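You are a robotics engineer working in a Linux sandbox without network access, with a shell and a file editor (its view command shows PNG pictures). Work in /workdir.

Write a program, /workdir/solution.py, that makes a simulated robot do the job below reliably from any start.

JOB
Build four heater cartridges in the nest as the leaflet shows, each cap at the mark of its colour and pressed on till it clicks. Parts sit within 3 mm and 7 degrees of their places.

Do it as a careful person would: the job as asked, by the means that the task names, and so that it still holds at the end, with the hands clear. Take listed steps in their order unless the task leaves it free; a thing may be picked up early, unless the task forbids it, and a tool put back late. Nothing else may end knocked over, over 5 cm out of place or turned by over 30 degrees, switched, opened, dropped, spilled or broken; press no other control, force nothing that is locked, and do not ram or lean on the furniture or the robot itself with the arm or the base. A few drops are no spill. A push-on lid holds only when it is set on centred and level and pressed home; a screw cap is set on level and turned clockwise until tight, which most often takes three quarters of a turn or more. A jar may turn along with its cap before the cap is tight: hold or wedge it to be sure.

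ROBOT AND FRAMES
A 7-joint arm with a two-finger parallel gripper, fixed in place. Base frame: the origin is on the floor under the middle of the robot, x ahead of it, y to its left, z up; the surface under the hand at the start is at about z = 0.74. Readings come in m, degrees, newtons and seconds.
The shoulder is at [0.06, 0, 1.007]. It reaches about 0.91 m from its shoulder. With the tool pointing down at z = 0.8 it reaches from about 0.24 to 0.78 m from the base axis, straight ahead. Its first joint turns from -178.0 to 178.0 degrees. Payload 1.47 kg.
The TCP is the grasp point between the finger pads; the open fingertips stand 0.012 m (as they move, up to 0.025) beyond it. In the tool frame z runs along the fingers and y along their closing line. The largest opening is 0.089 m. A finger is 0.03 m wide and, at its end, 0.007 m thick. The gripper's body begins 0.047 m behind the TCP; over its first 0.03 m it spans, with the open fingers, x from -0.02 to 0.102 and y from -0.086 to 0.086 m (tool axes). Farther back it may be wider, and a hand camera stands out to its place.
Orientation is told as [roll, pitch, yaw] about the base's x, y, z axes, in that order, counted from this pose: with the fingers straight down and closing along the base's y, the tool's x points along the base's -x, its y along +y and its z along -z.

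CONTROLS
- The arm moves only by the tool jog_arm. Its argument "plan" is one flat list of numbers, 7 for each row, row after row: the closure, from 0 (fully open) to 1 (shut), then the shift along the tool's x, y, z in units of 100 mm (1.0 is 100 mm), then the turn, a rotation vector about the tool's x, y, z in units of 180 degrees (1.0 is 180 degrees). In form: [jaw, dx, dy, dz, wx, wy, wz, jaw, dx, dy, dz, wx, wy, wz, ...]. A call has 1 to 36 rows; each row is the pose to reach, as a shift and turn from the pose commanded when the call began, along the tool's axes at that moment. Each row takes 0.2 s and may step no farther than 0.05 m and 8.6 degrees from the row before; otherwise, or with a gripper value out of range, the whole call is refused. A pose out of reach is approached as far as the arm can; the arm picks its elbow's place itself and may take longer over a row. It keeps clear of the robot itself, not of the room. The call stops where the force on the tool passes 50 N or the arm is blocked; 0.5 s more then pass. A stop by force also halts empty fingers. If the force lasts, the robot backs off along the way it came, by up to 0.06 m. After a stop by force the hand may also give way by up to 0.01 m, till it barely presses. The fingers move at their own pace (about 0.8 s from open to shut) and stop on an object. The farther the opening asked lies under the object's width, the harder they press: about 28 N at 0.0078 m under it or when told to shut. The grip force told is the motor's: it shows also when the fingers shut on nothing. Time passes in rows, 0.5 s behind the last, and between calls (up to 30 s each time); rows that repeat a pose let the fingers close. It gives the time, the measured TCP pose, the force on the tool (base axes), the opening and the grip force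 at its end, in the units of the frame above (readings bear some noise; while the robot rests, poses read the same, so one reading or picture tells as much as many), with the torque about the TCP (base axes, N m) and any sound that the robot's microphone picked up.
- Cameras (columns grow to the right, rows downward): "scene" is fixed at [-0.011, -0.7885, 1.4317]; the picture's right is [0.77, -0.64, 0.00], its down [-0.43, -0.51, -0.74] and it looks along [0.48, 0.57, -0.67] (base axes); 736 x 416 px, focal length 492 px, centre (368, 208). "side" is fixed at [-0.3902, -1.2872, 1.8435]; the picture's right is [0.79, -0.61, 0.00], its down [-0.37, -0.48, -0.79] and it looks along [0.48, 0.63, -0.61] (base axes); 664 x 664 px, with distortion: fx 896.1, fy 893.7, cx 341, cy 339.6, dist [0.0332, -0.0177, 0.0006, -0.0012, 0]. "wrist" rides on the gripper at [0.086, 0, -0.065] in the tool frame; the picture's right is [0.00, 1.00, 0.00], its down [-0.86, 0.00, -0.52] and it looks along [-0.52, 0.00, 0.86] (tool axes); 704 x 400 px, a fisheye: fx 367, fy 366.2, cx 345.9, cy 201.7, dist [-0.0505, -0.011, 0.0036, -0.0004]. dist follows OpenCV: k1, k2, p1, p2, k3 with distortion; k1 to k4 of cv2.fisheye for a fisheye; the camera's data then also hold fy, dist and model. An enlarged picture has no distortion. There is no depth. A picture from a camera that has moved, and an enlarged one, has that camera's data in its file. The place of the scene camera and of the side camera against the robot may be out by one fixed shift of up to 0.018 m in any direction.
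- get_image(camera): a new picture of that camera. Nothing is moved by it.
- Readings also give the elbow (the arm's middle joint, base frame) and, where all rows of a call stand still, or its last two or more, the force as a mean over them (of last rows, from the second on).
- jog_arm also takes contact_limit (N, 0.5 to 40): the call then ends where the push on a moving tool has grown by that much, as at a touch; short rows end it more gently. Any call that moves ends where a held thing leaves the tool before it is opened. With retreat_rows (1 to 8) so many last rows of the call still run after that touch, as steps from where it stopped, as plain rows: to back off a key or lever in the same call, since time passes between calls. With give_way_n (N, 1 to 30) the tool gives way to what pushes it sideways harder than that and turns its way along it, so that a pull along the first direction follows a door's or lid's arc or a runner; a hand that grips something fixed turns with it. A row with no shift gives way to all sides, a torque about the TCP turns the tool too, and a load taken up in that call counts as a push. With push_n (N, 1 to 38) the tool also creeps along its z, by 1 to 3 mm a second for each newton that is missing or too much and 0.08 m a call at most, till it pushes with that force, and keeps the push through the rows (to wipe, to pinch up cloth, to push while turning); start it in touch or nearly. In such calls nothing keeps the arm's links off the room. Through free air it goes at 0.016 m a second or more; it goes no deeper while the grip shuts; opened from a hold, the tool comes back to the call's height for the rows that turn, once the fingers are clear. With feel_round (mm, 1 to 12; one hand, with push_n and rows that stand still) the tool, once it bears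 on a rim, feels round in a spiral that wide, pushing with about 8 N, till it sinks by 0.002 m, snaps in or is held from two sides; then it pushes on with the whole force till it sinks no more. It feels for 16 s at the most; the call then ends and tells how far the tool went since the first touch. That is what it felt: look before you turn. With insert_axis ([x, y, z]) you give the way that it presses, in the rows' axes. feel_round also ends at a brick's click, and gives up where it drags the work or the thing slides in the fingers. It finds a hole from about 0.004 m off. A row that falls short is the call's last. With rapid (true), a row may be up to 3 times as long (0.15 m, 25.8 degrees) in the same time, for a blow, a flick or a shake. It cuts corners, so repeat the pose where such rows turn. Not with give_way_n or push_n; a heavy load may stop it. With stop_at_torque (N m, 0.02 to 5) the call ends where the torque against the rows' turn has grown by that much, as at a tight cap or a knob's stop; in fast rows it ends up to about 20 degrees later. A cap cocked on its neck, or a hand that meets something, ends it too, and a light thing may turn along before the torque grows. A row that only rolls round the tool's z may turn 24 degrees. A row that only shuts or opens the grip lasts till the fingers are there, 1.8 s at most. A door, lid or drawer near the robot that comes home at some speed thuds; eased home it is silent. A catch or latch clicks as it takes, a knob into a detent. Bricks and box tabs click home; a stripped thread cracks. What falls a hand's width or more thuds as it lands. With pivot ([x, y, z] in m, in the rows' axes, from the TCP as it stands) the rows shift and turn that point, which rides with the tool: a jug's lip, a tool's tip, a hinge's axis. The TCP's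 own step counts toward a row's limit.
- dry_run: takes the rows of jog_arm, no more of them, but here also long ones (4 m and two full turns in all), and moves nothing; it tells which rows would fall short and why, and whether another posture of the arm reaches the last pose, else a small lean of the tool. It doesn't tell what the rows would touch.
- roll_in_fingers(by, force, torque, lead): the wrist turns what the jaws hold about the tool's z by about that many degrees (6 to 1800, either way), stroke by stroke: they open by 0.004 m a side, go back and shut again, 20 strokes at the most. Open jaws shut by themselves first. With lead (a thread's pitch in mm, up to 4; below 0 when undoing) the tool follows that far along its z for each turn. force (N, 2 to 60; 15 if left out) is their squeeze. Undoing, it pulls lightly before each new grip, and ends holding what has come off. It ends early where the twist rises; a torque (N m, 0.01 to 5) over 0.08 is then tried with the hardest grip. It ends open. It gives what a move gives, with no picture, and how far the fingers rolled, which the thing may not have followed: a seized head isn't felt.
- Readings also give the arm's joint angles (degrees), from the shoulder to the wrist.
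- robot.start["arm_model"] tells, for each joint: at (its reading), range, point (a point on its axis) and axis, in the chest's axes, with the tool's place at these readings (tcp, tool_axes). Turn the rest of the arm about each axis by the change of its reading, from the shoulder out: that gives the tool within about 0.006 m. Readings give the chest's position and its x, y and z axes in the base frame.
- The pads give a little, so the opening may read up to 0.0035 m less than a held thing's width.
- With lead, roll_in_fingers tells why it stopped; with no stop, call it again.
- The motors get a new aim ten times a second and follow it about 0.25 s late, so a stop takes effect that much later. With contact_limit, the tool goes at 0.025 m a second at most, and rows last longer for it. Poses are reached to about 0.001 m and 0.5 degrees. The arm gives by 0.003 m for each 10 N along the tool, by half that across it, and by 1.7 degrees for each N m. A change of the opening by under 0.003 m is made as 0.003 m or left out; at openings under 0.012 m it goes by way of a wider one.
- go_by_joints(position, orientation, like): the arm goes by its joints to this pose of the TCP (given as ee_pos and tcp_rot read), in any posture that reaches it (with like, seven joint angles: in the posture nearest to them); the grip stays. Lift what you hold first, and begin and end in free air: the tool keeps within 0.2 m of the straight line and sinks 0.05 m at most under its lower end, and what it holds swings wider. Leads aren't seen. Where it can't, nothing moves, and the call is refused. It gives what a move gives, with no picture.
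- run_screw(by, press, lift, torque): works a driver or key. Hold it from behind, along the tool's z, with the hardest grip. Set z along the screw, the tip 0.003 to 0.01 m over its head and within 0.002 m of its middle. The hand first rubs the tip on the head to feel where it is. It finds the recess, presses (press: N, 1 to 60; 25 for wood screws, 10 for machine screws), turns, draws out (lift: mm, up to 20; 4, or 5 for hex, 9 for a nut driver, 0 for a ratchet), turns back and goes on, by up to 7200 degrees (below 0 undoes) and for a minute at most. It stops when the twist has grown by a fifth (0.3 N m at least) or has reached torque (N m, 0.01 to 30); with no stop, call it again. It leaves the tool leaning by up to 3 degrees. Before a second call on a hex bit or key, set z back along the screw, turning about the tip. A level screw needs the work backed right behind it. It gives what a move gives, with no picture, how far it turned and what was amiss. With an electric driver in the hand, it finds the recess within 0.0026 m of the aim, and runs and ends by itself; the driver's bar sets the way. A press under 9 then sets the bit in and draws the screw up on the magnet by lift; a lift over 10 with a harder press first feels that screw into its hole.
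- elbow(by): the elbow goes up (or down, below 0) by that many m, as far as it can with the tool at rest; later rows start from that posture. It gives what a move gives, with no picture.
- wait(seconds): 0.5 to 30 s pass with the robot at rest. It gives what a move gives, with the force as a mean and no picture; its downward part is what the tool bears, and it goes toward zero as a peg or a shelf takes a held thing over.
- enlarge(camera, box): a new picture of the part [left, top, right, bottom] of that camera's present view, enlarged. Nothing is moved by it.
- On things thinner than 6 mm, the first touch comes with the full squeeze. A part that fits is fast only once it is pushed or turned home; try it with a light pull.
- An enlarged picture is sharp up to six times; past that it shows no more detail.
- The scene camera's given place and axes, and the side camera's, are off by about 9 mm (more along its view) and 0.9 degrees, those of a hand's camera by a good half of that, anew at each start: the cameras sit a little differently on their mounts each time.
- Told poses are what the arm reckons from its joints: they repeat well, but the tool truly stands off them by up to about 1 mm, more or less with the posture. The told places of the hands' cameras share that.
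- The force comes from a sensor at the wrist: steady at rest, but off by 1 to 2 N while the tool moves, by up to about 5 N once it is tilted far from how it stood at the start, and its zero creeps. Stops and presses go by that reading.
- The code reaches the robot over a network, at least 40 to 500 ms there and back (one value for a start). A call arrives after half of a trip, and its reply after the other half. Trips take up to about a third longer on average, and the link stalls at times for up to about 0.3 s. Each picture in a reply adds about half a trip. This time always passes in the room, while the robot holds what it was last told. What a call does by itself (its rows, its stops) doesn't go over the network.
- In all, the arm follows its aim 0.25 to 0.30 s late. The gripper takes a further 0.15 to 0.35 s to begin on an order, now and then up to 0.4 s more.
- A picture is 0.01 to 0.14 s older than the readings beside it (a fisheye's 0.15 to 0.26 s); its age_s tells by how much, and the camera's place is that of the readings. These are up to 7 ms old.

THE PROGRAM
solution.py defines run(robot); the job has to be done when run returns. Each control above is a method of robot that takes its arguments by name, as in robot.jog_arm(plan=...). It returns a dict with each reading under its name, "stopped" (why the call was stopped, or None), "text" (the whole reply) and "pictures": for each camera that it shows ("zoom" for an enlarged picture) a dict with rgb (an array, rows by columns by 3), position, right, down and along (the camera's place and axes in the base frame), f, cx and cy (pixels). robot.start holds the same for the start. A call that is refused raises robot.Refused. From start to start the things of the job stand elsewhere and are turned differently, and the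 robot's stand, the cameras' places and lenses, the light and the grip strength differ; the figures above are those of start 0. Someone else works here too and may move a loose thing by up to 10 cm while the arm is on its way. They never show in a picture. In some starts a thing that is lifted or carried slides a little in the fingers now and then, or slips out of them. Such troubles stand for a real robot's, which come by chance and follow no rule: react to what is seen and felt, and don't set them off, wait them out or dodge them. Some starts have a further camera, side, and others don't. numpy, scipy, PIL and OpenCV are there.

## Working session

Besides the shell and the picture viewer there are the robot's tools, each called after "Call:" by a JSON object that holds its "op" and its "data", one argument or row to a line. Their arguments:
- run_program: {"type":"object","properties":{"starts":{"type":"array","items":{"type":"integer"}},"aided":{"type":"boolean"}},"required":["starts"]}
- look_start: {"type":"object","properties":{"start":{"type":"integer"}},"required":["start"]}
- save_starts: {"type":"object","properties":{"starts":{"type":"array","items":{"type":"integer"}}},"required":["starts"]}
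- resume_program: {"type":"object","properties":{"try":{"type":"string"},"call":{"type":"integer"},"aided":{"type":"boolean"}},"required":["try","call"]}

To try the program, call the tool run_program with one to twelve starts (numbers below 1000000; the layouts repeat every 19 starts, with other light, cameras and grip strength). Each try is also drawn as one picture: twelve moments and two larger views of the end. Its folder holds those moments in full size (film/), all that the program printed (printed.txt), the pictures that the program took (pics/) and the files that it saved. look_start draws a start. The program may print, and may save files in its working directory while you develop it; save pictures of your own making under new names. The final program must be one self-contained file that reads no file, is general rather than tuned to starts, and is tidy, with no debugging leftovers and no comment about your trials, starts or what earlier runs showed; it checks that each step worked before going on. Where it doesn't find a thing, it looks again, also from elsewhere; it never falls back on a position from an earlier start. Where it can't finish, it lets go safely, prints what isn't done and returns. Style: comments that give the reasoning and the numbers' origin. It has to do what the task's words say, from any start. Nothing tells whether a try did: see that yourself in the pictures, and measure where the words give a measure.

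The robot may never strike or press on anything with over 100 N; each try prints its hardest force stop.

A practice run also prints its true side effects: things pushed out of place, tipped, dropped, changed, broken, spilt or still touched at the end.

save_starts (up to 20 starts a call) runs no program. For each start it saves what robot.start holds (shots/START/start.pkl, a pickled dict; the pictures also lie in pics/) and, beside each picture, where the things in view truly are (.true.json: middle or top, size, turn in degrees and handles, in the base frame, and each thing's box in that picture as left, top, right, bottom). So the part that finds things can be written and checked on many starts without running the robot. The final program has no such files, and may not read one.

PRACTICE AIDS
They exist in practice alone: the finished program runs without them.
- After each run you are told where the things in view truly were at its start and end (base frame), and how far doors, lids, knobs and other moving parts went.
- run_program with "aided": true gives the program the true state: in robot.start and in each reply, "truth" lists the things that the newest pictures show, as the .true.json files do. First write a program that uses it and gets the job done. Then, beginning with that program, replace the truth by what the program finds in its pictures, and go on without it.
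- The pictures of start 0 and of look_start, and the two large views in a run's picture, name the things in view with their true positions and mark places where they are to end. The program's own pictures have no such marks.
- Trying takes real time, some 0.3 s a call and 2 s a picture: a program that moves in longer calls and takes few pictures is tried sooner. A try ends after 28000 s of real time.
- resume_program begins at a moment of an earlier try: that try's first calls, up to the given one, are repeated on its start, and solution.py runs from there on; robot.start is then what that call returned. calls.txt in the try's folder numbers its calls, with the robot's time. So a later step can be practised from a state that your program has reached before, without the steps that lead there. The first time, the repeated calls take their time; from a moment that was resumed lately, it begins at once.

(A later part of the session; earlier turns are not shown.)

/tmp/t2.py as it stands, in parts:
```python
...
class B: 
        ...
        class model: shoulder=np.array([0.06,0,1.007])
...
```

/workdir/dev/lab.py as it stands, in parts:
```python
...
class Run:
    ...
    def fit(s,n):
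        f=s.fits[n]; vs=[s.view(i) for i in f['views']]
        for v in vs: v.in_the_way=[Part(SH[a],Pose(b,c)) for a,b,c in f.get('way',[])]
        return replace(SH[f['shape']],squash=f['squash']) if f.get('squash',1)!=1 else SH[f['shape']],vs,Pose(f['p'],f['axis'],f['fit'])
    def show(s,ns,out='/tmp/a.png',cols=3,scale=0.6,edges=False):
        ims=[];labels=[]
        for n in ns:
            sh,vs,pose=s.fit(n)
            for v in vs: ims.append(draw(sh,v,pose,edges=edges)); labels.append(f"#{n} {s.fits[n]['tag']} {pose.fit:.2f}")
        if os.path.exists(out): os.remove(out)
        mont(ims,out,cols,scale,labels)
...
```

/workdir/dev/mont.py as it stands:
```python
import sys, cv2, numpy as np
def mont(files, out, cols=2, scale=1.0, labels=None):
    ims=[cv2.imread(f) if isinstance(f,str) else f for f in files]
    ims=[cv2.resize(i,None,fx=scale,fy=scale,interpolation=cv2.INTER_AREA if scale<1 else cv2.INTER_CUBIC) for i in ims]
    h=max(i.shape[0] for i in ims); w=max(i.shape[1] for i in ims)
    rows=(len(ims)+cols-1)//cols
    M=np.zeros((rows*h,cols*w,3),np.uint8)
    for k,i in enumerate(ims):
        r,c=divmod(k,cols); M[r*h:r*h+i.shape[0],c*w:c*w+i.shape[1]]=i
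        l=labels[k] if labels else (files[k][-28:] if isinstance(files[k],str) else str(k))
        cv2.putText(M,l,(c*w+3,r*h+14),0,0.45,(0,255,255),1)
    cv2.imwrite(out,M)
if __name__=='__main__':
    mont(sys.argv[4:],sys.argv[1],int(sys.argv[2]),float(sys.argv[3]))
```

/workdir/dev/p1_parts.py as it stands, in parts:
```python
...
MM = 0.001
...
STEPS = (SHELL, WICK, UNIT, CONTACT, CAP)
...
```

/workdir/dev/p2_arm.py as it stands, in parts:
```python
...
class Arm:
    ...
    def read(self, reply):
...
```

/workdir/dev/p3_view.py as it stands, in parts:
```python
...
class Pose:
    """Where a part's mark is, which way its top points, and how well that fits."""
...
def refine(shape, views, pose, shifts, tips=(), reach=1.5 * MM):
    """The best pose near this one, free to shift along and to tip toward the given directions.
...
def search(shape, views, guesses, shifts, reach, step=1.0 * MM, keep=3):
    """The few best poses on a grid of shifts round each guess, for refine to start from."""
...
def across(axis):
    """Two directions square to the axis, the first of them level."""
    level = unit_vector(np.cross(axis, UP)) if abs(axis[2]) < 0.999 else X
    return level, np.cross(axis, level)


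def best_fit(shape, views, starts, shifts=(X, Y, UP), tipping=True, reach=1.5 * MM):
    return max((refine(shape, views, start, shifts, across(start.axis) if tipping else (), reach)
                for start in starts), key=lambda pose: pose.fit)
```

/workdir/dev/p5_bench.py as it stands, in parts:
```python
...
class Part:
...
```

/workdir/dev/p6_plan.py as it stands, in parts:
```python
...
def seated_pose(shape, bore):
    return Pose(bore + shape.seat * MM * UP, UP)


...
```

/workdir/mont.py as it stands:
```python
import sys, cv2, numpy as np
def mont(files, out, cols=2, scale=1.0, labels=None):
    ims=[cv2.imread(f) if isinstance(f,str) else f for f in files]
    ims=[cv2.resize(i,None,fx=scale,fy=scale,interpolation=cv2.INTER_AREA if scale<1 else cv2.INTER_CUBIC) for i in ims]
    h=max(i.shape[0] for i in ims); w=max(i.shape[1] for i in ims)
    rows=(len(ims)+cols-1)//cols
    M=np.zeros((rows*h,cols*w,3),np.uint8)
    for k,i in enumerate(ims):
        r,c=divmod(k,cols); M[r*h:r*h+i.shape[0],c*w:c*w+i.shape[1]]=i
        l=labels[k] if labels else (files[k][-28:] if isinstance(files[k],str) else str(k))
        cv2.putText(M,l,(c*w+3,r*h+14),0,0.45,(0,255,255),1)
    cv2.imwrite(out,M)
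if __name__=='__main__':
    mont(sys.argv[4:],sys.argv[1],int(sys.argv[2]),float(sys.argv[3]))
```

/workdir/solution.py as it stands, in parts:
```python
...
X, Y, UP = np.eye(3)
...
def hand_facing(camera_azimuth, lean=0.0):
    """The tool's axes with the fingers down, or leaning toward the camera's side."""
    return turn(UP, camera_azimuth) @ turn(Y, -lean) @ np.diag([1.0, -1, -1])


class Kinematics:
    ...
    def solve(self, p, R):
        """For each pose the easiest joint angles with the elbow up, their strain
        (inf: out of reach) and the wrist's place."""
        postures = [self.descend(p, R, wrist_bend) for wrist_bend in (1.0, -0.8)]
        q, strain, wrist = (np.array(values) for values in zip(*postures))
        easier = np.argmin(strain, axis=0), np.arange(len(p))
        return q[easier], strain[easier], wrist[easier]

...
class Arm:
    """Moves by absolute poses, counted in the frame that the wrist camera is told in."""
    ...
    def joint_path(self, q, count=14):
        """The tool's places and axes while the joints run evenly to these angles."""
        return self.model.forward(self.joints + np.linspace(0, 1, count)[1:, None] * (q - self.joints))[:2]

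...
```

```bash
cd /workdir; sed -n '/^wick blue/,$p' runs/012_start0/log.txt | cut -c1-200 | awk 'NR<=8 || /^unit/ || f {if(/^unit/)f=1; print}' | head -150
```

```text
wick blue: at [0.3764 0.0708 0.7889] [0. 0. 1.] fit 0.69 tilt -0 [ 0.  0. 10.] cost 0.4 
  #25 t200 pick wick fit 0.87 p [0.3762 0.0706 0.7888] off-vertical 0.0 
    grip 20.1 3.3 f [-0.73  0.2   0.46]
  #26 t211 held wick fit 0.68 p [ 0.4936 -0.2679  0.8611] off-vertical 0.3 hand [ 1.9  0.3 12.2] 
  #27 t211 target shell fit 0.81 p [ 0.4915 -0.2677  0.8082] off-vertical 0.0 
    lowered: short -0.1 aim-bore [-0.5 -0. ] err [-0.7  0.1] f [-0.4  0.2 -0.1]  []
  #28 t215 held wick fit 0.73 p [ 0.4914 -0.2683  0.8236] off-vertical 1.7 hand [ 2.4  0.3 11.7] 
  #29 t220 seated wick fit 0.84 p [ 0.4923 -0.2685  0.793 ] off-vertical 0.0 off [ 0.3 -0.8  0.8]
unit blue: at [ 0.3603 -0.3017  0.7549] [-0.96  0.19  0.21] fit 0.56 tilt -30 [-8.  0. 16.] cost 1.5 
  #46 t313 pick unit fit 0.57 p [ 0.3597 -0.3022  0.7549] off-vertical 78.2 
    grip 24.7 21.8 f [-0.77  0.23 -0.52]
    go_by_joints no: it found no way there; nothing moved [ 0.505 -0.274  0.929] [  0. -30. 150.] [-31.  40.  -0.  65.  -1. 105.  -1.]
  #47 t328 held unit fit 0.52 p [ 0.4874 -0.266   0.8763] off-vertical 0.3 hand [-11.2   0.5  18.8] 
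  #48 t328 target shell fit 0.74 p [ 0.4912 -0.2677  0.8082] off-vertical 0.0 
    lowered: short 0.3 aim-bore [-0.9  0. ] err [-0.3 -0.5] f [-0.2 -0.1 -0.3]  []
  #49 t332 held unit fit 0.63 p [ 0.4882 -0.2665  0.8284] off-vertical 0.2 hand [-11.    0.5  18.6] 
  #50 t338 seated unit fit 0.87 p [ 0.4919 -0.2678  0.8071] off-vertical 1.1 off [-0.1 -0.1  0.3]
  #51 t344 inspect unit fit 0.54 p [ 0.5607 -0.2926  0.754 ] off-vertical 76.4 
unit green: at [ 0.5607 -0.2926  0.754 ] [0.02 0.97 0.23] fit 0.54 tilt 60 [ 8.  0. 21.] cost 2.3 
  #52 t356 pick unit fit 0.70 p [ 0.5613 -0.2925  0.754 ] off-vertical 76.4 
    grip 24.3 22.0 f [-0.08  0.53 -0.17]
    go_by_joints no: it found no way there; nothing moved [ 0.471 -0.209  0.906] [  0.  60. 180.] [-55.  14.   0. 152. -63. -53.  14.]
  #53 t371 held unit fit 0.79 p [ 0.4914 -0.2097  0.8757] off-vertical 0.1 hand [ 6.6  0.4 21. ] 
  #54 t371 target shell fit 0.86 p [ 0.4919 -0.2102  0.8082] off-vertical 0.0 
    lowered: short 0.5 aim-bore [-0.1 -0.6] err [0.1 0. ] f [-0.8  0.  -0.8]  []
  #55 t376 held unit fit 0.79 p [ 0.4923 -0.2101  0.8311] off-vertical 0.4 hand [ 6.6  0.4 20.9] 
    STOP 381.0 the force on the tool passed its limit at 62 N (the readings are from after the stop); the commanded pose is now the measured one
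green unit: the arm was stopped on its way: the force on the tool passed its limit at 62 N (the readings are from after the stop); the commanded pose is now the measured one; looking again
  #56 t385 seated unit fit 0.87 p [ 0.4919 -0.2098  0.8071] off-vertical 0.3 off [-0.1 -0.2  0.3]
  #57 t389 inspect unit fit 0.56 p [ 0.396  -0.227   0.7551] off-vertical 78.1 
unit yellow: at [ 0.396  -0.227   0.7551] [-0.76  0.62  0.21] fit 0.56 tilt 50 [ 8.  0. 21.] cost 2.8 
  #58 t398 pick unit fit 0.50 p [ 0.3941 -0.2243  0.7551] off-vertical 78.1 
    grip 24.7 22.0 f [-0.32  0.43 -0.57]
    go_by_joints no: it found no way there; nothing moved [ 0.472 -0.155  0.909] [   0.   50. -170.] [-51.   6.   0. 147. -86. -42.  36.]
  #59 t417 held unit fit 0.85 p [ 0.4927 -0.1513  0.8738] off-vertical 0.3 hand [ 5.8  0.4 23.1] 
  #60 t417 target shell fit 0.96 p [ 0.4918 -0.1518  0.8082] off-vertical 0.0 
    lowered: short 0.5 aim-bore [-0.2 -0.1] err [-0.7  0. ] f [-0.8  0.1 -0.5]  []
  #61 t421 held unit fit 0.74 p [ 0.4908 -0.1513  0.8298] off-vertical 0.3 hand [ 7.5  0.2 20.7] 
    STOP 427.6 the force on the tool passed its limit at 61 N (the readings are from after the stop); the commanded pose is now the measured one
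yellow unit: the arm was stopped on its way: the force on the tool passed its limit at 61 N (the readings are from after the stop); the commanded pose is now the measured one; looking again
  #62 t434 seated unit fit 0.86 p [ 0.4916 -0.1522  0.8072] off-vertical 0.3 off [-0.4 -0.5  0.4]
  #63 t438 inspect unit fit 0.56 p [ 0.4302 -0.1428  0.7541] off-vertical 77.3 
unit red: at [ 0.4302 -0.1428  0.7541] [-0.27  0.94  0.22] fit 0.56 tilt 180 [ 0.  0. 32.] cost 1.6 lay 0.9
  #64 t447 pick unit fit 0.47 p [ 0.4298 -0.142   0.7541] off-vertical 77.3 
    grip 8.0 27.7 f [-0.86  0.45 -0.32]
  #65 t471 inspect unit fit 0.62 p [0.3866 0.3748 0.754 ] off-vertical 78.9 
unit red: at [0.3866 0.3748 0.754 ] [ 0.98 -0.    0.19] fit 0.62 tilt 60 [ 8.  0. 16.] cost 0.5 
  #66 t478 pick unit fit 0.79 p [0.3873 0.375  0.754 ] off-vertical 78.9 
    grip 24.3 22.2 f [ 0.15  0.34 -0.08]
  #67 t492 held unit fit 0.89 p [ 0.493  -0.0942  0.8763] off-vertical 4.9 hand [ 7.5  0.4 16.9] 
  #68 t495 held unit fit 0.83 p [ 0.4925 -0.0935  0.8772] off-vertical 0.2 hand [ 7.5  0.4 16.9] 
  #69 t495 target shell fit 0.80 p [ 0.4916 -0.0945  0.8082] off-vertical 0.0 
    lowered: short 0.0 aim-bore [-0.4 -0.9] err [-0.4 -0.1] f [-1.   0.4 -0.7]  []
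  #70 t500 held unit fit 0.83 p [ 0.4912 -0.0944  0.8329] off-vertical 0.3 hand [ 7.5  0.4 16.8] 
  #71 t508 seated unit fit 0.88 p [ 0.4911 -0.0939  0.8068] off-vertical 0.1 off [-0.8 -0.3  0. ]
contact blue: at [ 0.3507 -0.4903  0.7589] [0. 0. 1.] fit 0.63 tilt -0 [ 0.  0. 18.] cost 0.0 
  #72 t514 pick contact fit 0.95 p [ 0.3497 -0.4902  0.7564] off-vertical 0.0 
    grip 12.9 22.4 f [-0.1   0.2  -0.19]
  #73 t526 held contact fit 0.88 p [ 0.4915 -0.267   0.8575] off-vertical 1.1 hand [-0.8  0.3 19.6] 
  #74 t526 target unit fit 0.70 p [ 0.4912 -0.267   0.8068] off-vertical 1.1 
    lowered: short 0.5 aim-bore [-0.3  0.6] err [0.2 0.1] f [-0.6  0.   0.3] 2: the force on the tool changed by as much as was asked; the commanded pose now lies on the row's line, as far along as th
  #75 t530 held contact fit 0.83 p [ 0.491  -0.2666  0.823 ] off-vertical 0.0 hand [-1.   0.3 19.9] 
  #76 t535 seated contact fit 0.89 p [ 0.4915 -0.2668  0.8231] off-vertical 0.0 off [-0.5  0.8 -0.1]
contact green: at [ 0.3584 -0.4364  0.758 ] [0. 0. 1.] fit 0.61 tilt -0 [ 0.  0. 18.] cost 0.0 
  #77 t542 pick contact fit 0.97 p [ 0.3571 -0.4362  0.7566] off-vertical 0.0 
    grip 12.9 22.4 f [-0.5   0.45 -0.08]
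  #78 t554 held contact fit 0.86 p [ 0.4917 -0.2099  0.8567] off-vertical 1.5 hand [-0.6  0.4 19.7] 
  #79 t554 target unit fit 0.72 p [ 0.4919 -0.2092  0.8068] off-vertical 0.3 
    lowered: short 0.8 aim-bore [-0.3  0.5] err [0.1 0.2] f [-0.7  0.   0.6] 2: the force on the tool changed by as much as was asked; the commanded pose now lies on the row's line, as far along as th
  #80 t558 held contact fit 0.87 p [ 0.4907 -0.2083  0.823 ] off-vertical 0.2 hand [-0.8  0.3 20. ] 
  #81 t563 seated contact fit 0.90 p [ 0.4918 -0.2091  0.8232] off-vertical 0.0 off [-0.3  0.6  0. ]
contact yellow: at [ 0.3552 -0.5438  0.758 ] [0. 0. 1.] fit 0.60 tilt -0 [ 0.  0. 18.] cost 0.0 
  #82 t568 pick contact fit 0.97 p [ 0.354  -0.5445  0.7572] off-vertical 0.0 
    grip 12.9 22.3 f [-0.24  0.31 -0.05]
  #83 t580 held contact fit 0.80 p [ 0.4919 -0.1526  0.8576] off-vertical 1.1 hand [-0.5  0.4 18.2] 
  #84 t580 target unit fit 0.68 p [ 0.4918 -0.1511  0.8068] off-vertical 0.3 
    lowered: short -0.3 aim-bore [-0.3  0.5] err [ 0.3 -0.1] f [-0.3  0.1  0.8] 2: the force on the tool changed by as much as was asked; the commanded pose now lies on the row's line, as far along as
  #85 t584 held contact fit 0.80 p [ 0.4919 -0.1508  0.8232] off-vertical 0.7 hand [-0.4  0.3 18.2] 
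  #86 t589 seated contact fit 0.91 p [ 0.4925 -0.1513  0.8234] off-vertical 0.0 off [0.5 0.3 0.2]
contact red: at [ 0.3558 -0.5978  0.7578] [0. 0. 1.] fit 0.60 tilt -0 [ 0.  0. 18.] cost 0.2 
  #87 t594 pick contact fit 0.98 p [ 0.3544 -0.598   0.7564] off-vertical 0.0 
    grip 12.9 22.1 f [-0.4  -0.13 -0.4 ]
  #88 t608 held contact fit 0.85 p [ 0.4916 -0.0927  0.8582] off-vertical 1.1 hand [-0.5  0.3 18.7] 
  #89 t608 target unit fit 0.71 p [ 0.4908 -0.0939  0.8068] off-vertical 0.1 
    lowered: short -0.1 aim-bore [-1.1 -0.3] err [-0.8 -0.1] f [-0.1  0.2 -0.2] 2: the force on the tool changed by as much as was asked; the commanded pose now lies on the row's line, as far along as
  #90 t612 held contact fit 0.79 p [ 0.4902 -0.0944  0.8231] off-vertical 0.0 hand [-0.4  0.3 18.6] 
  #91 t617 seated contact fit 0.89 p [ 0.4909 -0.0942  0.823 ] off-vertical 0.0 off [-1.1 -0.5 -0.2]
cap blue: at [ 0.4195 -0.4903  0.7634] [0. 0. 1.] fit 0.63 tilt -0 [ 0.  0. 12.] cost 0.0 
  #92 t624 pick cap fit 0.94 p [ 0.4185 -0.491   0.762 ] off-vertical 0.0 
    grip 32.7 27.2 f [-0.2   0.31 -0.02]
  #93 t636 held cap fit 0.76 p [ 0.4928 -0.2683  0.8642] off-vertical 0.2 hand [ 1.3  0.4 11. ] 
  #94 t636 target contact fit 0.71 p [ 0.491  -0.2664  0.8232] off-vertical 0.0 
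    lowered: short 1.3 aim-bore [-1.1  1.3] err [ 0.5 -1.1] f [-1.1  0.5  5.5]  []
  #95 t640 held cap fit 0.84 p [ 0.4922 -0.268   0.8187] off-vertical 0.1 hand [ 1.3  0.4 10.9] 
  #96 t647 seated cap fit 0.83 p [ 0.4922 -0.268   0.8193] off-vertical 0.0 off [ 0.2 -0.3  2.1]
    press [ 0.  -0.1  1.4] [0. 0. 0.] []
    press [-0.2  0.1  3.7] [ 0.3 -0.2 -0.1] []
    press [-1.2  0.5  8.2] [ 0.7 -0.6 -0.5] []
    press [-1.7  0.5 11.4] [ 0.7 -0.6 -0.7] []
    press [-1.5  0.1 15.7] [ 0.4 -0.2 -0.9] []
    press [-2.5  0.6 18.8] [ 0.5 -0.2 -1. ] []
    press [-2.1  1.  21.5] [ 0.3 -0.3 -0.8] []
    heard snap 660.7
    press [-3.4  1.9 25.3] [ 0.  -0.2 -1.8] ['snap']
    STOP 661.9 stopped in row 2: the held thing left the tool; the commanded pose is now the measured one
  #97 t666 seated cap fit 0.83 p [ 0.4922 -0.2679  0.8179] off-vertical 0.0 off [ 0.2 -0.2  0.7]
cap green: at [ 0.4245 -0.5982  0.7611] [0. 0. 1.] fit 0.76 tilt -0 [ 0.  0. 12.] cost 1.5 
  #98 t672 pick cap fit 0.94 p [ 0.4237 -0.5991  0.7619] off-vertical 0.0 
    grip 33.1 27.0 f [-0.5   0.06 -0.03]
  #99 t685 held cap fit 0.77 p [ 0.4915 -0.2105  0.864 ] off-vertical 0.2 hand [ 0.2  0.4 11.5] 
  #100 t685 target contact fit 0.75 p [ 0.4912 -0.2086  0.8232] off-vertical 0.0 
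    lowered: short 1.9 aim-bore [-0.8  1.1] err [ 1.4 -0.3] f [-0.7  0.1  1. ] 2: the force on the tool changed by as much as was asked; the commanded pose now lies on the row's line, as far along as 
  #101 t689 held cap fit 0.75 p [ 0.4925 -0.2092  0.8192] off-vertical 0.2 hand [ 0.2  0.4 11.5] 
  #102 t696 seated cap fit 0.82 p [ 0.4925 -0.2093  0.8194] off-vertical 0.0 off [0.5 0.3 2.2]
    press [ 0.  -0.2  1. ] [0. 0. 0.] []
    press [-0.5  0.   3.5] [ 0.3 -0.3 -0.1] []
    press [-1.6  0.1  8.5] [ 0.5 -0.5 -0.3] []
    press [-2.2  0.2 11.7] [ 0.5 -0.4 -0.5] []
    press [-2.5  0.3 14.5] [ 0.4 -0.3 -0.5] []
    press [-3.9  1.8 19.7] [ 0.5 -0.6 -0.6] []
    heard snap 709.2
    press [-2.5  0.4 19. ] [ 0.4 -0.2 -2. ] ['snap']
    STOP 710.3 stopped in row 2: the held thing left the tool; the commanded pose is now the measured one
  #103 t714 seated cap fit 0.82 p [ 0.4924 -0.2099  0.8178] off-vertical 0.0 off [ 0.3 -0.2  0.6]
cap yellow: at [ 0.4182 -0.4367  0.7632] [0. 0. 1.] fit 0.62 tilt -0 [ 0.  0. 12.] cost 0.0 
  #104 t721 pick cap fit 0.90 p [ 0.4173 -0.437   0.7621] off-vertical 0.0 
    grip 33.1 27.6 f [-0.57  0.37 -0.14]
  #105 t734 held cap fit 0.83 p [ 0.492  -0.1509  0.8624] off-vertical 0.4 hand [-0.2  0.4 12.2] 
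  #106 t734 target contact fit 0.72 p [ 0.4921 -0.151   0.8232] off-vertical 0.0 
    lowered: short 2.1 aim-bore [0.1 0.7] err [ 0.5 -0.3] f [-0.2  0.1  0.9] 2: the force on the tool changed by as much as was asked; the commanded pose now lies on the row's line, as far along as th
  #107 t739 held cap fit 0.91 p [ 0.4921 -0.1514  0.8189] off-vertical 0.4 hand [-0.1  0.4 12.2] 
  #108 t745 seated cap fit 0.82 p [ 0.492  -0.1514  0.819 ] off-vertical 0.0 off [0.  0.3 1.8]
    press [ 0.1 -0.1  0.4] [0. 0. 0.] []
    press [-0.9  0.   4.6] [ 1.  -0.3 -0.2] []
    press [-0.3  0.1  7.5] [ 0.6 -0.4 -0.4] []
    press [-1.   0.3 10.6] [ 0.8 -0.7 -0.5] []
    press [-0.9 -0.4 13.3] [ 0.5 -0.5 -0.6] []
    press [-2.8  0.1 18.7] [ 0.7 -0.7 -0.8] []
    heard snap 758.9
    press [-3.8  0.3 21.9] [ 0.4  0.3 -2.5] ['snap']
  #109 t764 seated cap fit 0.82 p [ 0.4925 -0.152   0.818 ] off-vertical 0.0 off [ 0.6 -0.4  0.8]
cap red: at [ 0.4214 -0.5443  0.7619] [0. 0. 1.] fit 0.70 tilt -0 [ 0.  0. 12.] cost 0.0 
  #110 t771 pick cap fit 0.93 p [ 0.4206 -0.5452  0.7619] off-vertical 0.0 
    grip 33.1 27.8 f [-0.68  0.25 -0.09]
  #111 t783 held cap fit 0.84 p [ 0.4926 -0.0946  0.864 ] off-vertical 0.3 hand [ 0.2  0.4 11.5] 
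  #112 t783 target contact fit 0.75 p [ 0.4903 -0.0941  0.8232] off-vertical 0.0 
    heard snap 787.8
    lowered: short 1.2 aim-bore [-1.7 -0.4] err [-0.   0.2] f [ 0.7  0.5 -0.7] 2: the force on the tool changed by as much as was asked; the commanded pose now lies on the row's line, as far along as 
  #113 t788 held cap fit 0.88 p [ 0.49   -0.0943  0.8182] off-vertical 1.6 hand [-0.1  0.4 11.5] 
  #114 t794 seated cap fit 0.82 p [ 0.4923 -0.0942  0.8178] off-vertical 0.0 off [ 0.3 -0.6  0.6]
```

```bash
cd /workdir && awk '$2>355 && $2<390' runs/012_start0/calls.txt; ls runs/012_start0 runs/012_start0/film; sed -n '/^wick red/,$p' runs/012_start2/log.txt | cut -c1-190
```

```text
234 355.6 s jog_arm
235 355.8 s enlarge
236 357.3 s jog_arm
237 359.1 s jog_arm
238 360.9 s jog_arm
239 362.2 s jog_arm
240 363.6 s jog_arm
241 370.1 s jog_arm
242 371.2 s jog_arm
243 371.5 s enlarge
244 373.0 s jog_arm
245 375.6 s jog_arm
246 375.8 s enlarge
247 377.7 s jog_arm
248 378.9 s jog_arm
249 381.0 s go_by_joints
250 382.3 s jog_arm
251 384.8 s go_by_joints
252 385.0 s enlarge
253 387.2 s go_by_joints
254 387.4 s enlarge
255 389.2 s go_by_joints
256 389.4 s enlarge
runs/012_start0:
calls.txt
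film
film.png
log.txt
pics
printed.txt
shots.pkl
solution.py

runs/012_start0/film:
00_0s.png
01_35s.png
02_73s.png
03_109s.png
04_156s.png
05_193s.png
06_272s.png
07_336s.png
08_467s.png
09_640s.png
10_711s.png
11_796s.png
wick red: at [0.4503 0.3165 0.7879] [0. 0. 1.] fit 0.69 tilt -0 [ 0.  0. 10.] cost 0.0 
  #36 t259 pick wick fit 0.06 p [0.4331 0.3196 0.7739] off-vertical 0.0 
red wick: the wick is no longer where it was seen; looking again
  #37 t262 seated wick fit 0.48 p [0.5007 0.0073 0.8218] off-vertical 0.0 off [ 6.3  0.5 29.9]
stock [('shell', []), ('wick', [0.71]), ('unit', [0.55, 0.51, 0.51, 0.49]), ('contact', [0.65, 0.63, 0.62, 0.6]), ('cap', [0.8, 0.73, 0.72, 0.68])] 13s nest [ 0.4943 -0.0802  0.77  ] err [ 1
wick red: at [0.4953 0.239  0.788 ] [0. 0. 1.] fit 0.71 tilt -0 [ 0.  0. 10.] cost 0.0 
  #38 t310 pick wick fit 0.87 p [0.496  0.239  0.7887] off-vertical 0.0 
    grip 19.9 3.8 f [ 0.05 -0.13  0.25]
  #39 t323 held wick fit 0.72 p [0.4942 0.0057 0.8633] off-vertical 0.2 hand [ 0.3  0.2 10.6] 
  #40 t323 target shell fit 0.86 p [0.4939 0.0068 0.808 ] off-vertical 0.0 
    lowered: short -0.4 aim-bore [-0.5 -0. ] err [ 0.2 -0.5] f [ 0.3  0.1 -0.4]  []
  #41 t327 held wick fit 0.79 p [0.4941 0.0063 0.8238] off-vertical 0.6 hand [ 0.5  0.3 10.4] 
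  #42 t332 seated wick fit 0.82 p [0.494  0.0062 0.7928] off-vertical 0.0 off [-0.4 -0.6  0.8]
  #43 t336 inspect unit fit 0.60 p [ 0.5888 -0.0863  0.7507] off-vertical 77.9 
unit blue: at [ 0.5888 -0.0863  0.7507] [-0.56  0.8   0.21] fit 0.60 tilt 80 [ 0.  0. 18.] cost 1.6 
  #44 t344 pick unit fit 0.61 p [ 0.5907 -0.0875  0.7507] off-vertical 77.9 
    grip 24.9 22.2 f [-0.05  0.12 -0.52]
  #45 t361 held unit fit 0.75 p [ 0.4943 -0.1686  0.8786] off-vertical 1.0 hand [ 1.4  0.3 16.1] 
  #46 t361 target shell fit 0.78 p [ 0.4942 -0.1672  0.808 ] off-vertical 0.0 
    lowered: short -0.6 aim-bore [-0.1 -0. ] err [0.1 0.1] f [ 0.4  0.  -1.3]  []
  #47 t366 held unit fit 0.74 p [ 0.4946 -0.1682  0.8264] off-vertical 0.1 hand [ 1.4  0.3 16.1] 
  #48 t374 seated unit fit 0.96 p [ 0.4948 -0.1668  0.8073] off-vertical 0.2 off [0.5 0.4 0.7]
  #49 t379 inspect unit fit 0.60 p [ 0.6123 -0.2036  0.7542] off-vertical 77.9 
unit green: at [ 0.6123 -0.2036  0.7542] [ 0.84 -0.5   0.21] fit 0.60 tilt 100 [ 0.  0. 18.] cost 0.9 lay 0.8
  #50 t388 pick unit fit 0.68 p [ 0.6123 -0.2036  0.7542] off-vertical 77.9 
    grip 24.9 24.8 f [ 0.25  0.07 -0.2 ]
  #51 t412 inspect unit fit 0.55 p [0.523  0.2657 0.7565] off-vertical 77.9 
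unit green: at [0.523  0.2657 0.7565] [0.83 0.51 0.21] fit 0.55 tilt 60 [ 8.  0. 16.] cost 0.8 
  #52 t421 pick unit fit 0.85 p [0.5227 0.2654 0.7565] off-vertical 77.9 
    grip 24.4 21.7 f [-0.28  0.03 -0.44]
    go_by_joints no: it found no way there; nothing moved [ 0.477 -0.116  0.903] [  -0.   60. -160.] [-49.  16.  -0. 150. -78. -56.  17.]
  #53 t435 held unit fit 0.84 p [ 0.4958 -0.1094  0.8775] off-vertical 0.2 hand [ 8.7  0.3 16.3] 
  #54 t435 target shell fit 0.86 p [ 0.4945 -0.1092  0.808 ] off-vertical 0.0 
    lowered: short -0.1 aim-bore [ 0.2 -0. ] err [0.2 0.3] f [ 0.1  0.1 -0.7]  []
  #55 t439 held unit fit 0.86 p [ 0.4944 -0.1092  0.8343] off-vertical 0.5 hand [ 8.7  0.3 16.3] 
  #56 t448 seated unit fit 0.95 p [ 0.4941 -0.1088  0.8073] off-vertical 0.3 off [-0.2  0.4  0.7]
  #57 t452 inspect unit fit 0.43 p [ 0.3201 -0.1137  0.7534] off-vertical 78.0 
  #58 t460 inspect unit fit 0.46 p [ 0.6579 -0.4495  0.7521] off-vertical 77.8 
unit yellow: at [ 0.6579 -0.4495  0.7521] [-0.36  0.91  0.21] fit 0.46 tilt -30 [-8.  0. 18.] cost 2.2 
  #59 t471 pick unit fit 0.61 p [ 0.6567 -0.4496  0.7521] off-vertical 77.8 
    grip 24.9 21.5 f [ 0.09  0.32 -0.25]
  #60 t484 held unit fit 0.64 p [ 0.4932 -0.0513  0.8763] off-vertical 0.7 hand [-9.1  0.3 19.2] 
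  #61 t484 target shell fit 0.73 p [ 0.4939 -0.0509  0.808 ] off-vertical 0.0 
    lowered: short 0.1 aim-bore [-0.4  0.3] err [-0.2 -0.2] f [-0.1  0.2 -0.6]  []
  #62 t488 held unit fit 0.65 p [ 0.4923 -0.0509  0.8262] off-vertical 0.2 hand [-9.5  0.2 19.5] 
  #63 t496 seated unit fit 0.94 p [ 0.4942 -0.0508  0.807 ] off-vertical 0.2 off [-0.1  0.4  0.4]
stock [('shell', []), ('wick', []), ('unit', []), ('contact', [0.64, 0.63, 0.61, 0.59]), ('cap', [0.79, 0.73, 0.71, 0.63])] 10s nest [ 0.4943 -0.0802  0.77  ] err [ 1.  -1.  -7.  -1.9  3.6 -
stock [('shell', []), ('wick', []), ('unit', [0.29, 0.28, 0.27, 0.26, 0.25]), ('contact', [0.61, 0.6, 0.57, 0.53]), ('cap', [0.82, 0.71, 0.69, 0.67])] 38s nest [ 0.4943 -0.0802  0.77  ] err 
  #64 t595 inspect unit fit 0.22 p [ 0.5737 -0.3054  0.7643] off-vertical 83.9 
  #65 t603 inspect unit fit 0.22 p [ 0.7988 -0.5108  0.8033] off-vertical 54.1 
  #66 t612 inspect unit fit 0.45 p [ 0.4904 -0.1704  0.7832] off-vertical 168.8 
unit red: at [ 0.4904 -0.1704  0.7832] [-0.15 -0.13 -0.98] fit 0.45 tilt -90 [-8.  0. 16.] cost 4.7 lay 2.5
  #67 t631 pick unit fit 0.23 p [ 0.492  -0.1746  0.7832] off-vertical 168.8 
red unit: the unit is no longer where it was seen; looking again
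  #68 t638 seated unit fit 0.62 p [0.4972 0.0071 0.8141] off-vertical 14.0 off [2.8 0.3 7.6]
Not done: the unit stands 8 mm proud
```

```bash
cd /workdir && cat dev/p[0-9]_*.py > solution.py && cat >> solution.py <<'EOF'

def run(robot):
    np.set_printoptions(suppress=True, linewidth=200, precision=3)
    a = Arm(robot)
    print('now', a.p, np.degrees(a.joints), robot.start['tcp_rot'], robot.start['elbow'])
    robot.get_image(camera='side')
    R = hand_facing(0); p = np.array([0.462, -0.2097, 0.92])
    for lift in (0, .04, .08):
        q, s, _ = a.model.solve((p + lift * UP)[None], R[None]); ps, Rs = a.joint_path(q[0])
        print(lift, np.degrees(q[0]), s, 'lowest tcp', ps[np.argmin(ps[:, 2])])
        if lift == 0: print(np.c_[ps, Rs[:, :, 2]]); q0 = q[0]
    r = robot.go_by_joints(position=p.tolist(), orientation=[0, 0, 180], like=np.degrees(q0).tolist())
    print(r['text'])
    robot.get_image(camera='side'); robot.get_image(camera='scene')
EOF
```

```text
(no output)
```

Call:
{"op": "resume_program", "data": {
  "try": "012_start0",
  "call": 248
}}

```text
start 0: the program ran to its end; ended at 381 s after 4 calls; force stops 1, the hardest at 61 N; side effects: car unit1 is still touched; picture: runs/013_start0/film.png
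truly, at the start (base frame, m): large shell middle [0.473, 0.223, 0.775], turned -97.0 degrees; large wick middle [0.397, 0.232, 0.766], turned -97.0 degrees; large unit middle [0.435, -0.156, 0.75], turned -172.0 degrees; brass contact middle [0.359, -0.436, 0.75], turned -90.0 degrees; large shell middle [0.47, 0.169, 0.775], turned -97.0 degrees; large wick middle [0.387, 0.179, 0.766], turned -97.0 degrees; large unit middle [0.375, -0.304, 0.75], turned -101.0 degrees; brass contact middle [0.351, -0.49, 0.75], turned -90.0 degrees; large shell middle [0.456, 0.116, 0.775], turned -97.0 degrees; large wick middle [0.378, 0.126, 0.766], turned -97.0 degrees; large unit middle [0.408, -0.235, 0.75], turned 43.0 degrees; brass contact middle [0.355, -0.544, 0.75], turned -90.0 degrees; large shell middle [0.455, 0.062, 0.775], turned -97.0 degrees; large wick middle [0.378, 0.072, 0.766], turned -97.0 degrees; large unit middle [0.561, -0.306, 0.75], turned 179.0 degrees; brass contact middle [0.356, -0.598, 0.75], turned -90.0 degrees
truly, at the end (base frame, m): large shell middle [0.493, -0.093, 0.777], turned -137.0 degrees; large unit middle [0.435, -0.156, 0.75], turned -172.0 degrees; brass contact middle [0.359, -0.436, 0.75], turned -90.0 degrees; large shell middle [0.493, -0.209, 0.777], turned -155.0 degrees; large wick middle [0.493, -0.151, 0.77], turned -160.0 degrees; large unit middle [0.493, -0.269, 0.793], turned -128.0 degrees; brass contact middle [0.351, -0.49, 0.75], turned -90.0 degrees; large shell middle [0.493, -0.268, 0.778], turned -150.0 degrees; large wick middle [0.493, -0.21, 0.77], turned -140.0 degrees; large unit middle [0.408, -0.235, 0.75], turned 43.0 degrees; brass contact middle [0.355, -0.544, 0.75], turned -90.0 degrees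; large shell middle [0.493, -0.151, 0.777], turned -127.0 degrees; large wick middle [0.493, -0.267, 0.771], turned -126.0 degrees; large unit middle [0.493, -0.209, 0.792], turned 78.0 degrees; brass contact middle [0.356, -0.598, 0.75], turned -90.0 degrees; red cap middle [0.422, -0.544, 0.752], turned -90.0 degrees
now [ 0.47  -0.209  0.87 ] [-34.9  23.4 -19.  151.3 -57.5 -62.6  11.3] [-0.6, 60.2, 179.5] [0.183, -0.1071, 1.2561]
0 [-27.514   0.025   0.    125.013  -0.005  54.964 -27.515] [0.028] lowest tcp [ 0.5   -0.296  0.85 ]
[[ 0.482 -0.233  0.859  0.819 -0.079 -0.569]
 [ 0.491 -0.256  0.853  0.76  -0.158 -0.63 ]
 [ 0.497 -0.278  0.85   0.693 -0.228 -0.683]
 [ 0.5   -0.296  0.85   0.62  -0.286 -0.73 ]
 [ 0.5   -0.31   0.852  0.543 -0.328 -0.773]
 [ 0.498 -0.319  0.856  0.463 -0.352 -0.813]
 [ 0.495 -0.323  0.861  0.384 -0.356 -0.852]
 [ 0.491 -0.32   0.867  0.308 -0.34  -0.889]
 [ 0.486 -0.31   0.874  0.236 -0.304 -0.923]
 [ 0.48  -0.294  0.883  0.17  -0.25  -0.953]
 [ 0.475 -0.271  0.893  0.109 -0.179 -0.978]
 [ 0.469 -0.243  0.905  0.053 -0.094 -0.994]
 [ 0.462 -0.21   0.92   0.    -0.    -1.   ]]
0.04 [-27.514  -2.522  -0.    121.008  -0.004  61.516 -27.515] [0.028] lowest tcp [ 0.5   -0.285  0.855]
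0.08 [-27.514  -4.193   0.    116.164  -0.003  68.032 -27.516] [0.028] lowest tcp [ 0.496 -0.266  0.859]
t: 380.6
ee_pos: [0.4696, -0.2848, 0.8417]
tcp_rot: [19.1, 37.2, -172.3]
force: [-3.4, 5.7, 1.2]
moment: [0.05, -0.13, 0.15]
finger_gap: 0.0357
grasp_force: 2.5
joint angles: [-36.7, 14.0, -13.0, 146.8, -48.0, -27.3, 2.2]
elbow: [0.1499, -0.0823, 1.279]
chest position: [-0.0002, 0.0, 1.007]
chest axes: [[1.0, -0.0001, 0.0001], [0.0001, 1.0, -0.0003], [-0.0001, 0.0003, 1.0]]
stops so far: 1, the hardest at 61 N
stopped: the force on the tool passed its limit at 61 N (the readings are from after the stop); the commanded pose is now the measured one
```

```bash
cd /workdir && python3 -c "
exec(open('dev/lab.py').read())
r=Run('012_start2'); r.show([57,58,44,59,60,68],scale=0.55,cols=4,edges=False)
"
```

```text
(no output)
```

View /tmp/a.png

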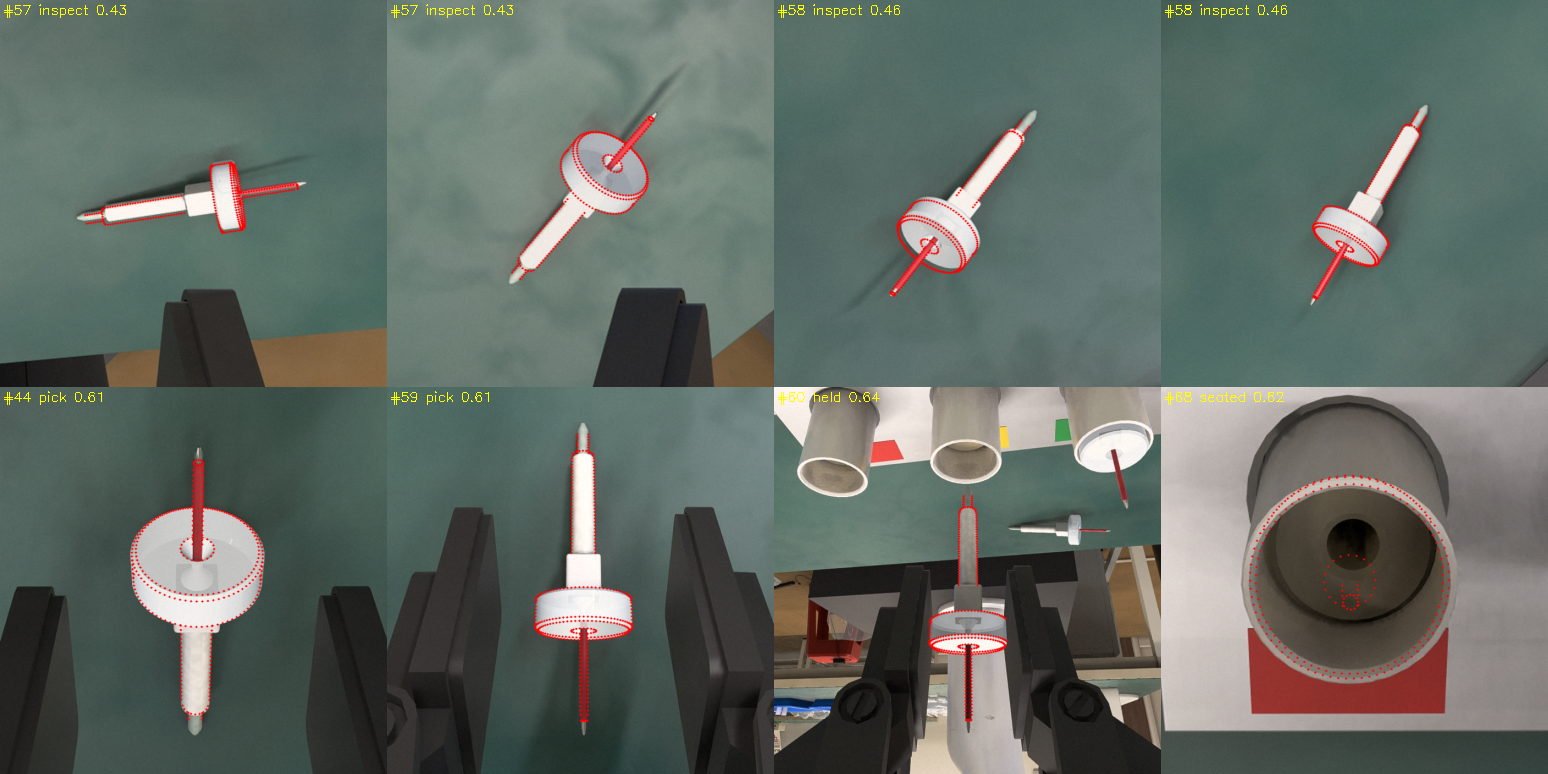

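```bash
cd /workdir && grep -h "held wick" runs/012_start*/log.txt | cut -c1-150; cat > /tmp/t.py <<'EOF'
exec(open('dev/lab.py').read())
for run in ('012_start0','012_start2'):
    r=Run(run)
    for n,f in r.fits.items():
        if f['tag']=='inspect':
            sh,vs,pose=r.fit(n)
            e=[refine(sh,[v],pose,v.axes.T[:2],[across(pose.axis)[0]],reach=1.2e-3) for v in vs]
            print(run,n,round(pose.fit,2),[round(q.fit,2) for q in e],[(round(np.linalg.norm(q.p-pose.p)*1e3,1)) for q in e])
    for n,f in r.fits.items():
        if f['tag']=='seated' and f['shape']!='cap' and f['fit']>.7:
            sh,(v,),pose=r.fit(n); nx=STEPS[STEPS.index(sh)+1]
            v.in_the_way=v.in_the_way+[Part(sh,pose)]
            seat=seated_pose(nx,v.in_the_way[0].pose.p)
            g=[Pose(seat.p+h*MM*UP,UP) for h in range(0,40,4)]
            p=best_fit(nx,[v],search(nx,[v],g,(X,Y,UP),2.1*MM,.7*MM),tipping=False,reach=.7*MM)
            print('  absent',nx.name,round(p.fit,2),((p.p-seat.p)*1e3).round(1))
EOF
python3 /tmp/t.py;  python3 -c "
exec(open('dev/lab.py').read())
r=Run('012_start0'); r.show([26,28,47,49,93,95],scale=0.7,cols=3,edges=False)
"
```

```text
  #26 t211 held wick fit 0.68 p [ 0.4936 -0.2679  0.8611] off-vertical 0.3 hand [ 1.9  0.3 12.2] 
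  #28 t215 held wick fit 0.73 p [ 0.4914 -0.2683  0.8236] off-vertical 1.7 hand [ 2.4  0.3 11.7] 
  #31 t238 held wick fit 0.83 p [ 0.4916 -0.2118  0.8647] off-vertical 0.8 hand [ 0.4  0.4 10.1] 
  #33 t242 held wick fit 0.82 p [ 0.492  -0.21    0.8244] off-vertical 0.3 hand [ 0.5  0.4 10. ] 
  #36 t265 held wick fit 0.76 p [ 0.492  -0.1516  0.865 ] off-vertical 0.6 hand [ 0.7  0.4 10.1] 
  #38 t269 held wick fit 0.77 p [ 0.4921 -0.1517  0.824 ] off-vertical 0.1 hand [ 0.8  0.4 10. ] 
  #41 t292 held wick fit 0.81 p [ 0.4916 -0.0963  0.8641] off-vertical 0.2 hand [ 0.   0.4 10.6] 
  #43 t296 held wick fit 0.79 p [ 0.4916 -0.0944  0.8247] off-vertical 0.3 hand [ 0.4  0.4 10.3] 
  #22 t195 held wick fit 0.80 p [ 0.4931 -0.1677  0.8627] off-vertical 0.4 hand [-1.3  0.2 10.7] 
  #24 t199 held wick fit 0.79 p [ 0.4933 -0.1667  0.8234] off-vertical 0.2 hand [-1.2  0.2 10.5] 
  #27 t219 held wick fit 0.77 p [ 0.4962 -0.1091  0.8651] off-vertical 0.4 hand [1.1 0.2 9.9] 
  #29 t223 held wick fit 0.79 p [ 0.4955 -0.1089  0.8257] off-vertical 0.7 hand [1.7 0.2 9.4] 
  #32 t245 held wick fit 0.81 p [ 0.4944 -0.0526  0.8624] off-vertical 0.3 hand [ 0.6  0.2 10.7] 
  #34 t249 held wick fit 0.79 p [ 0.4943 -0.0509  0.8235] off-vertical 0.1 hand [ 0.5  0.2 10.7] 
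  #39 t323 held wick fit 0.72 p [0.4942 0.0057 0.8633] off-vertical 0.2 hand [ 0.3  0.2 10.6] 
  #41 t327 held wick fit 0.79 p [0.4941 0.0063 0.8238] off-vertical 0.6 hand [ 0.5  0.3 10.4] 
012_start0 45 0.56 [0.49, 0.64] [0.1, 0.0]
012_start0 51 0.54 [0.62, 0.56] [0.1, 0.2]
012_start0 57 0.56 [0.57, 0.55] [0.0, 0.0]
012_start0 63 0.56 [0.6, 0.53] [0.0, 0.0]
012_start0 65 0.62 [0.61, 0.65] [0.1, 0.1]
  absent wick 0.61 [ 6.  -0.2 31.8]
  absent wick 0.61 [ 6.1 -0.1 31.4]
  absent wick 0.6 [ 5.8  0.4 31.6]
  absent wick 0.6 [ 5.4 -1.  30.2]
  absent unit 0.5 [ 4.  -0.5  7.4]
  absent unit 0.51 [ 4.2 -0.3  7.2]
  absent unit 0.51 [3.4 0.2 9.8]
  absent unit 0.54 [ 2.9 -0.9  9.8]
  absent contact 0.28 [ 4.8  1.7 14.3]
  absent contact 0.33 [ 7.1  1.3 19.5]
  absent contact 0.3 [ 6.2  1.7 17. ]
  absent contact 0.39 [ 8.5 -0.8 22.8]
  absent cap 0.29 [-1.7  0.3  1.8]
  absent cap 0.27 [-0.1 -2.4  3.3]
  absent cap 0.27 [-0.2  2.1  4.1]
  absent cap 0.26 [-0.3 -3.2  3.6]
012_start2 43 0.6 [0.65, 0.55] [0.0, 0.1]
012_start2 49 0.6 [0.62, 0.59] [0.1, 0.1]
012_start2 51 0.55 [0.6, 0.59] [0.2, 0.1]
012_start2 57 0.43 [0.54, 0.64] [1.0, 0.1]
012_start2 58 0.46 [0.65, 0.61] [1.7, 0.0]
012_start2 64 0.22 [0.11, 0.37] [7.6, 1.8]
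012_start2 65 0.22 [0.11, 0.35] [3.3, 6.2]
012_start2 66 0.45 [0.69, 0.31] [0.1, 2.6]
  absent wick 0.59 [ 6.   0.7 31.6]
  absent wick 0.55 [ 6.1  0.6 30.9]
  absent wick 0.55 [ 6.3  0.  31. ]
  absent wick 0.54 [ 5.8 -0.  30.8]
  absent unit 0.51 [4.8 0.2 9.2]
  absent unit 0.5 [4.9 0.3 9.3]
  absent unit 0.49 [4.8 0.1 8.7]
  absent unit 0.49 [3.7 0.  8.9]
  absent contact 0.28 [ 3.6 -2.1  9. ]
  absent contact 0.31 [ 6.3 -1.4 16.4]
  absent contact 0.28 [ 4.4 -1.9 11.9]
```

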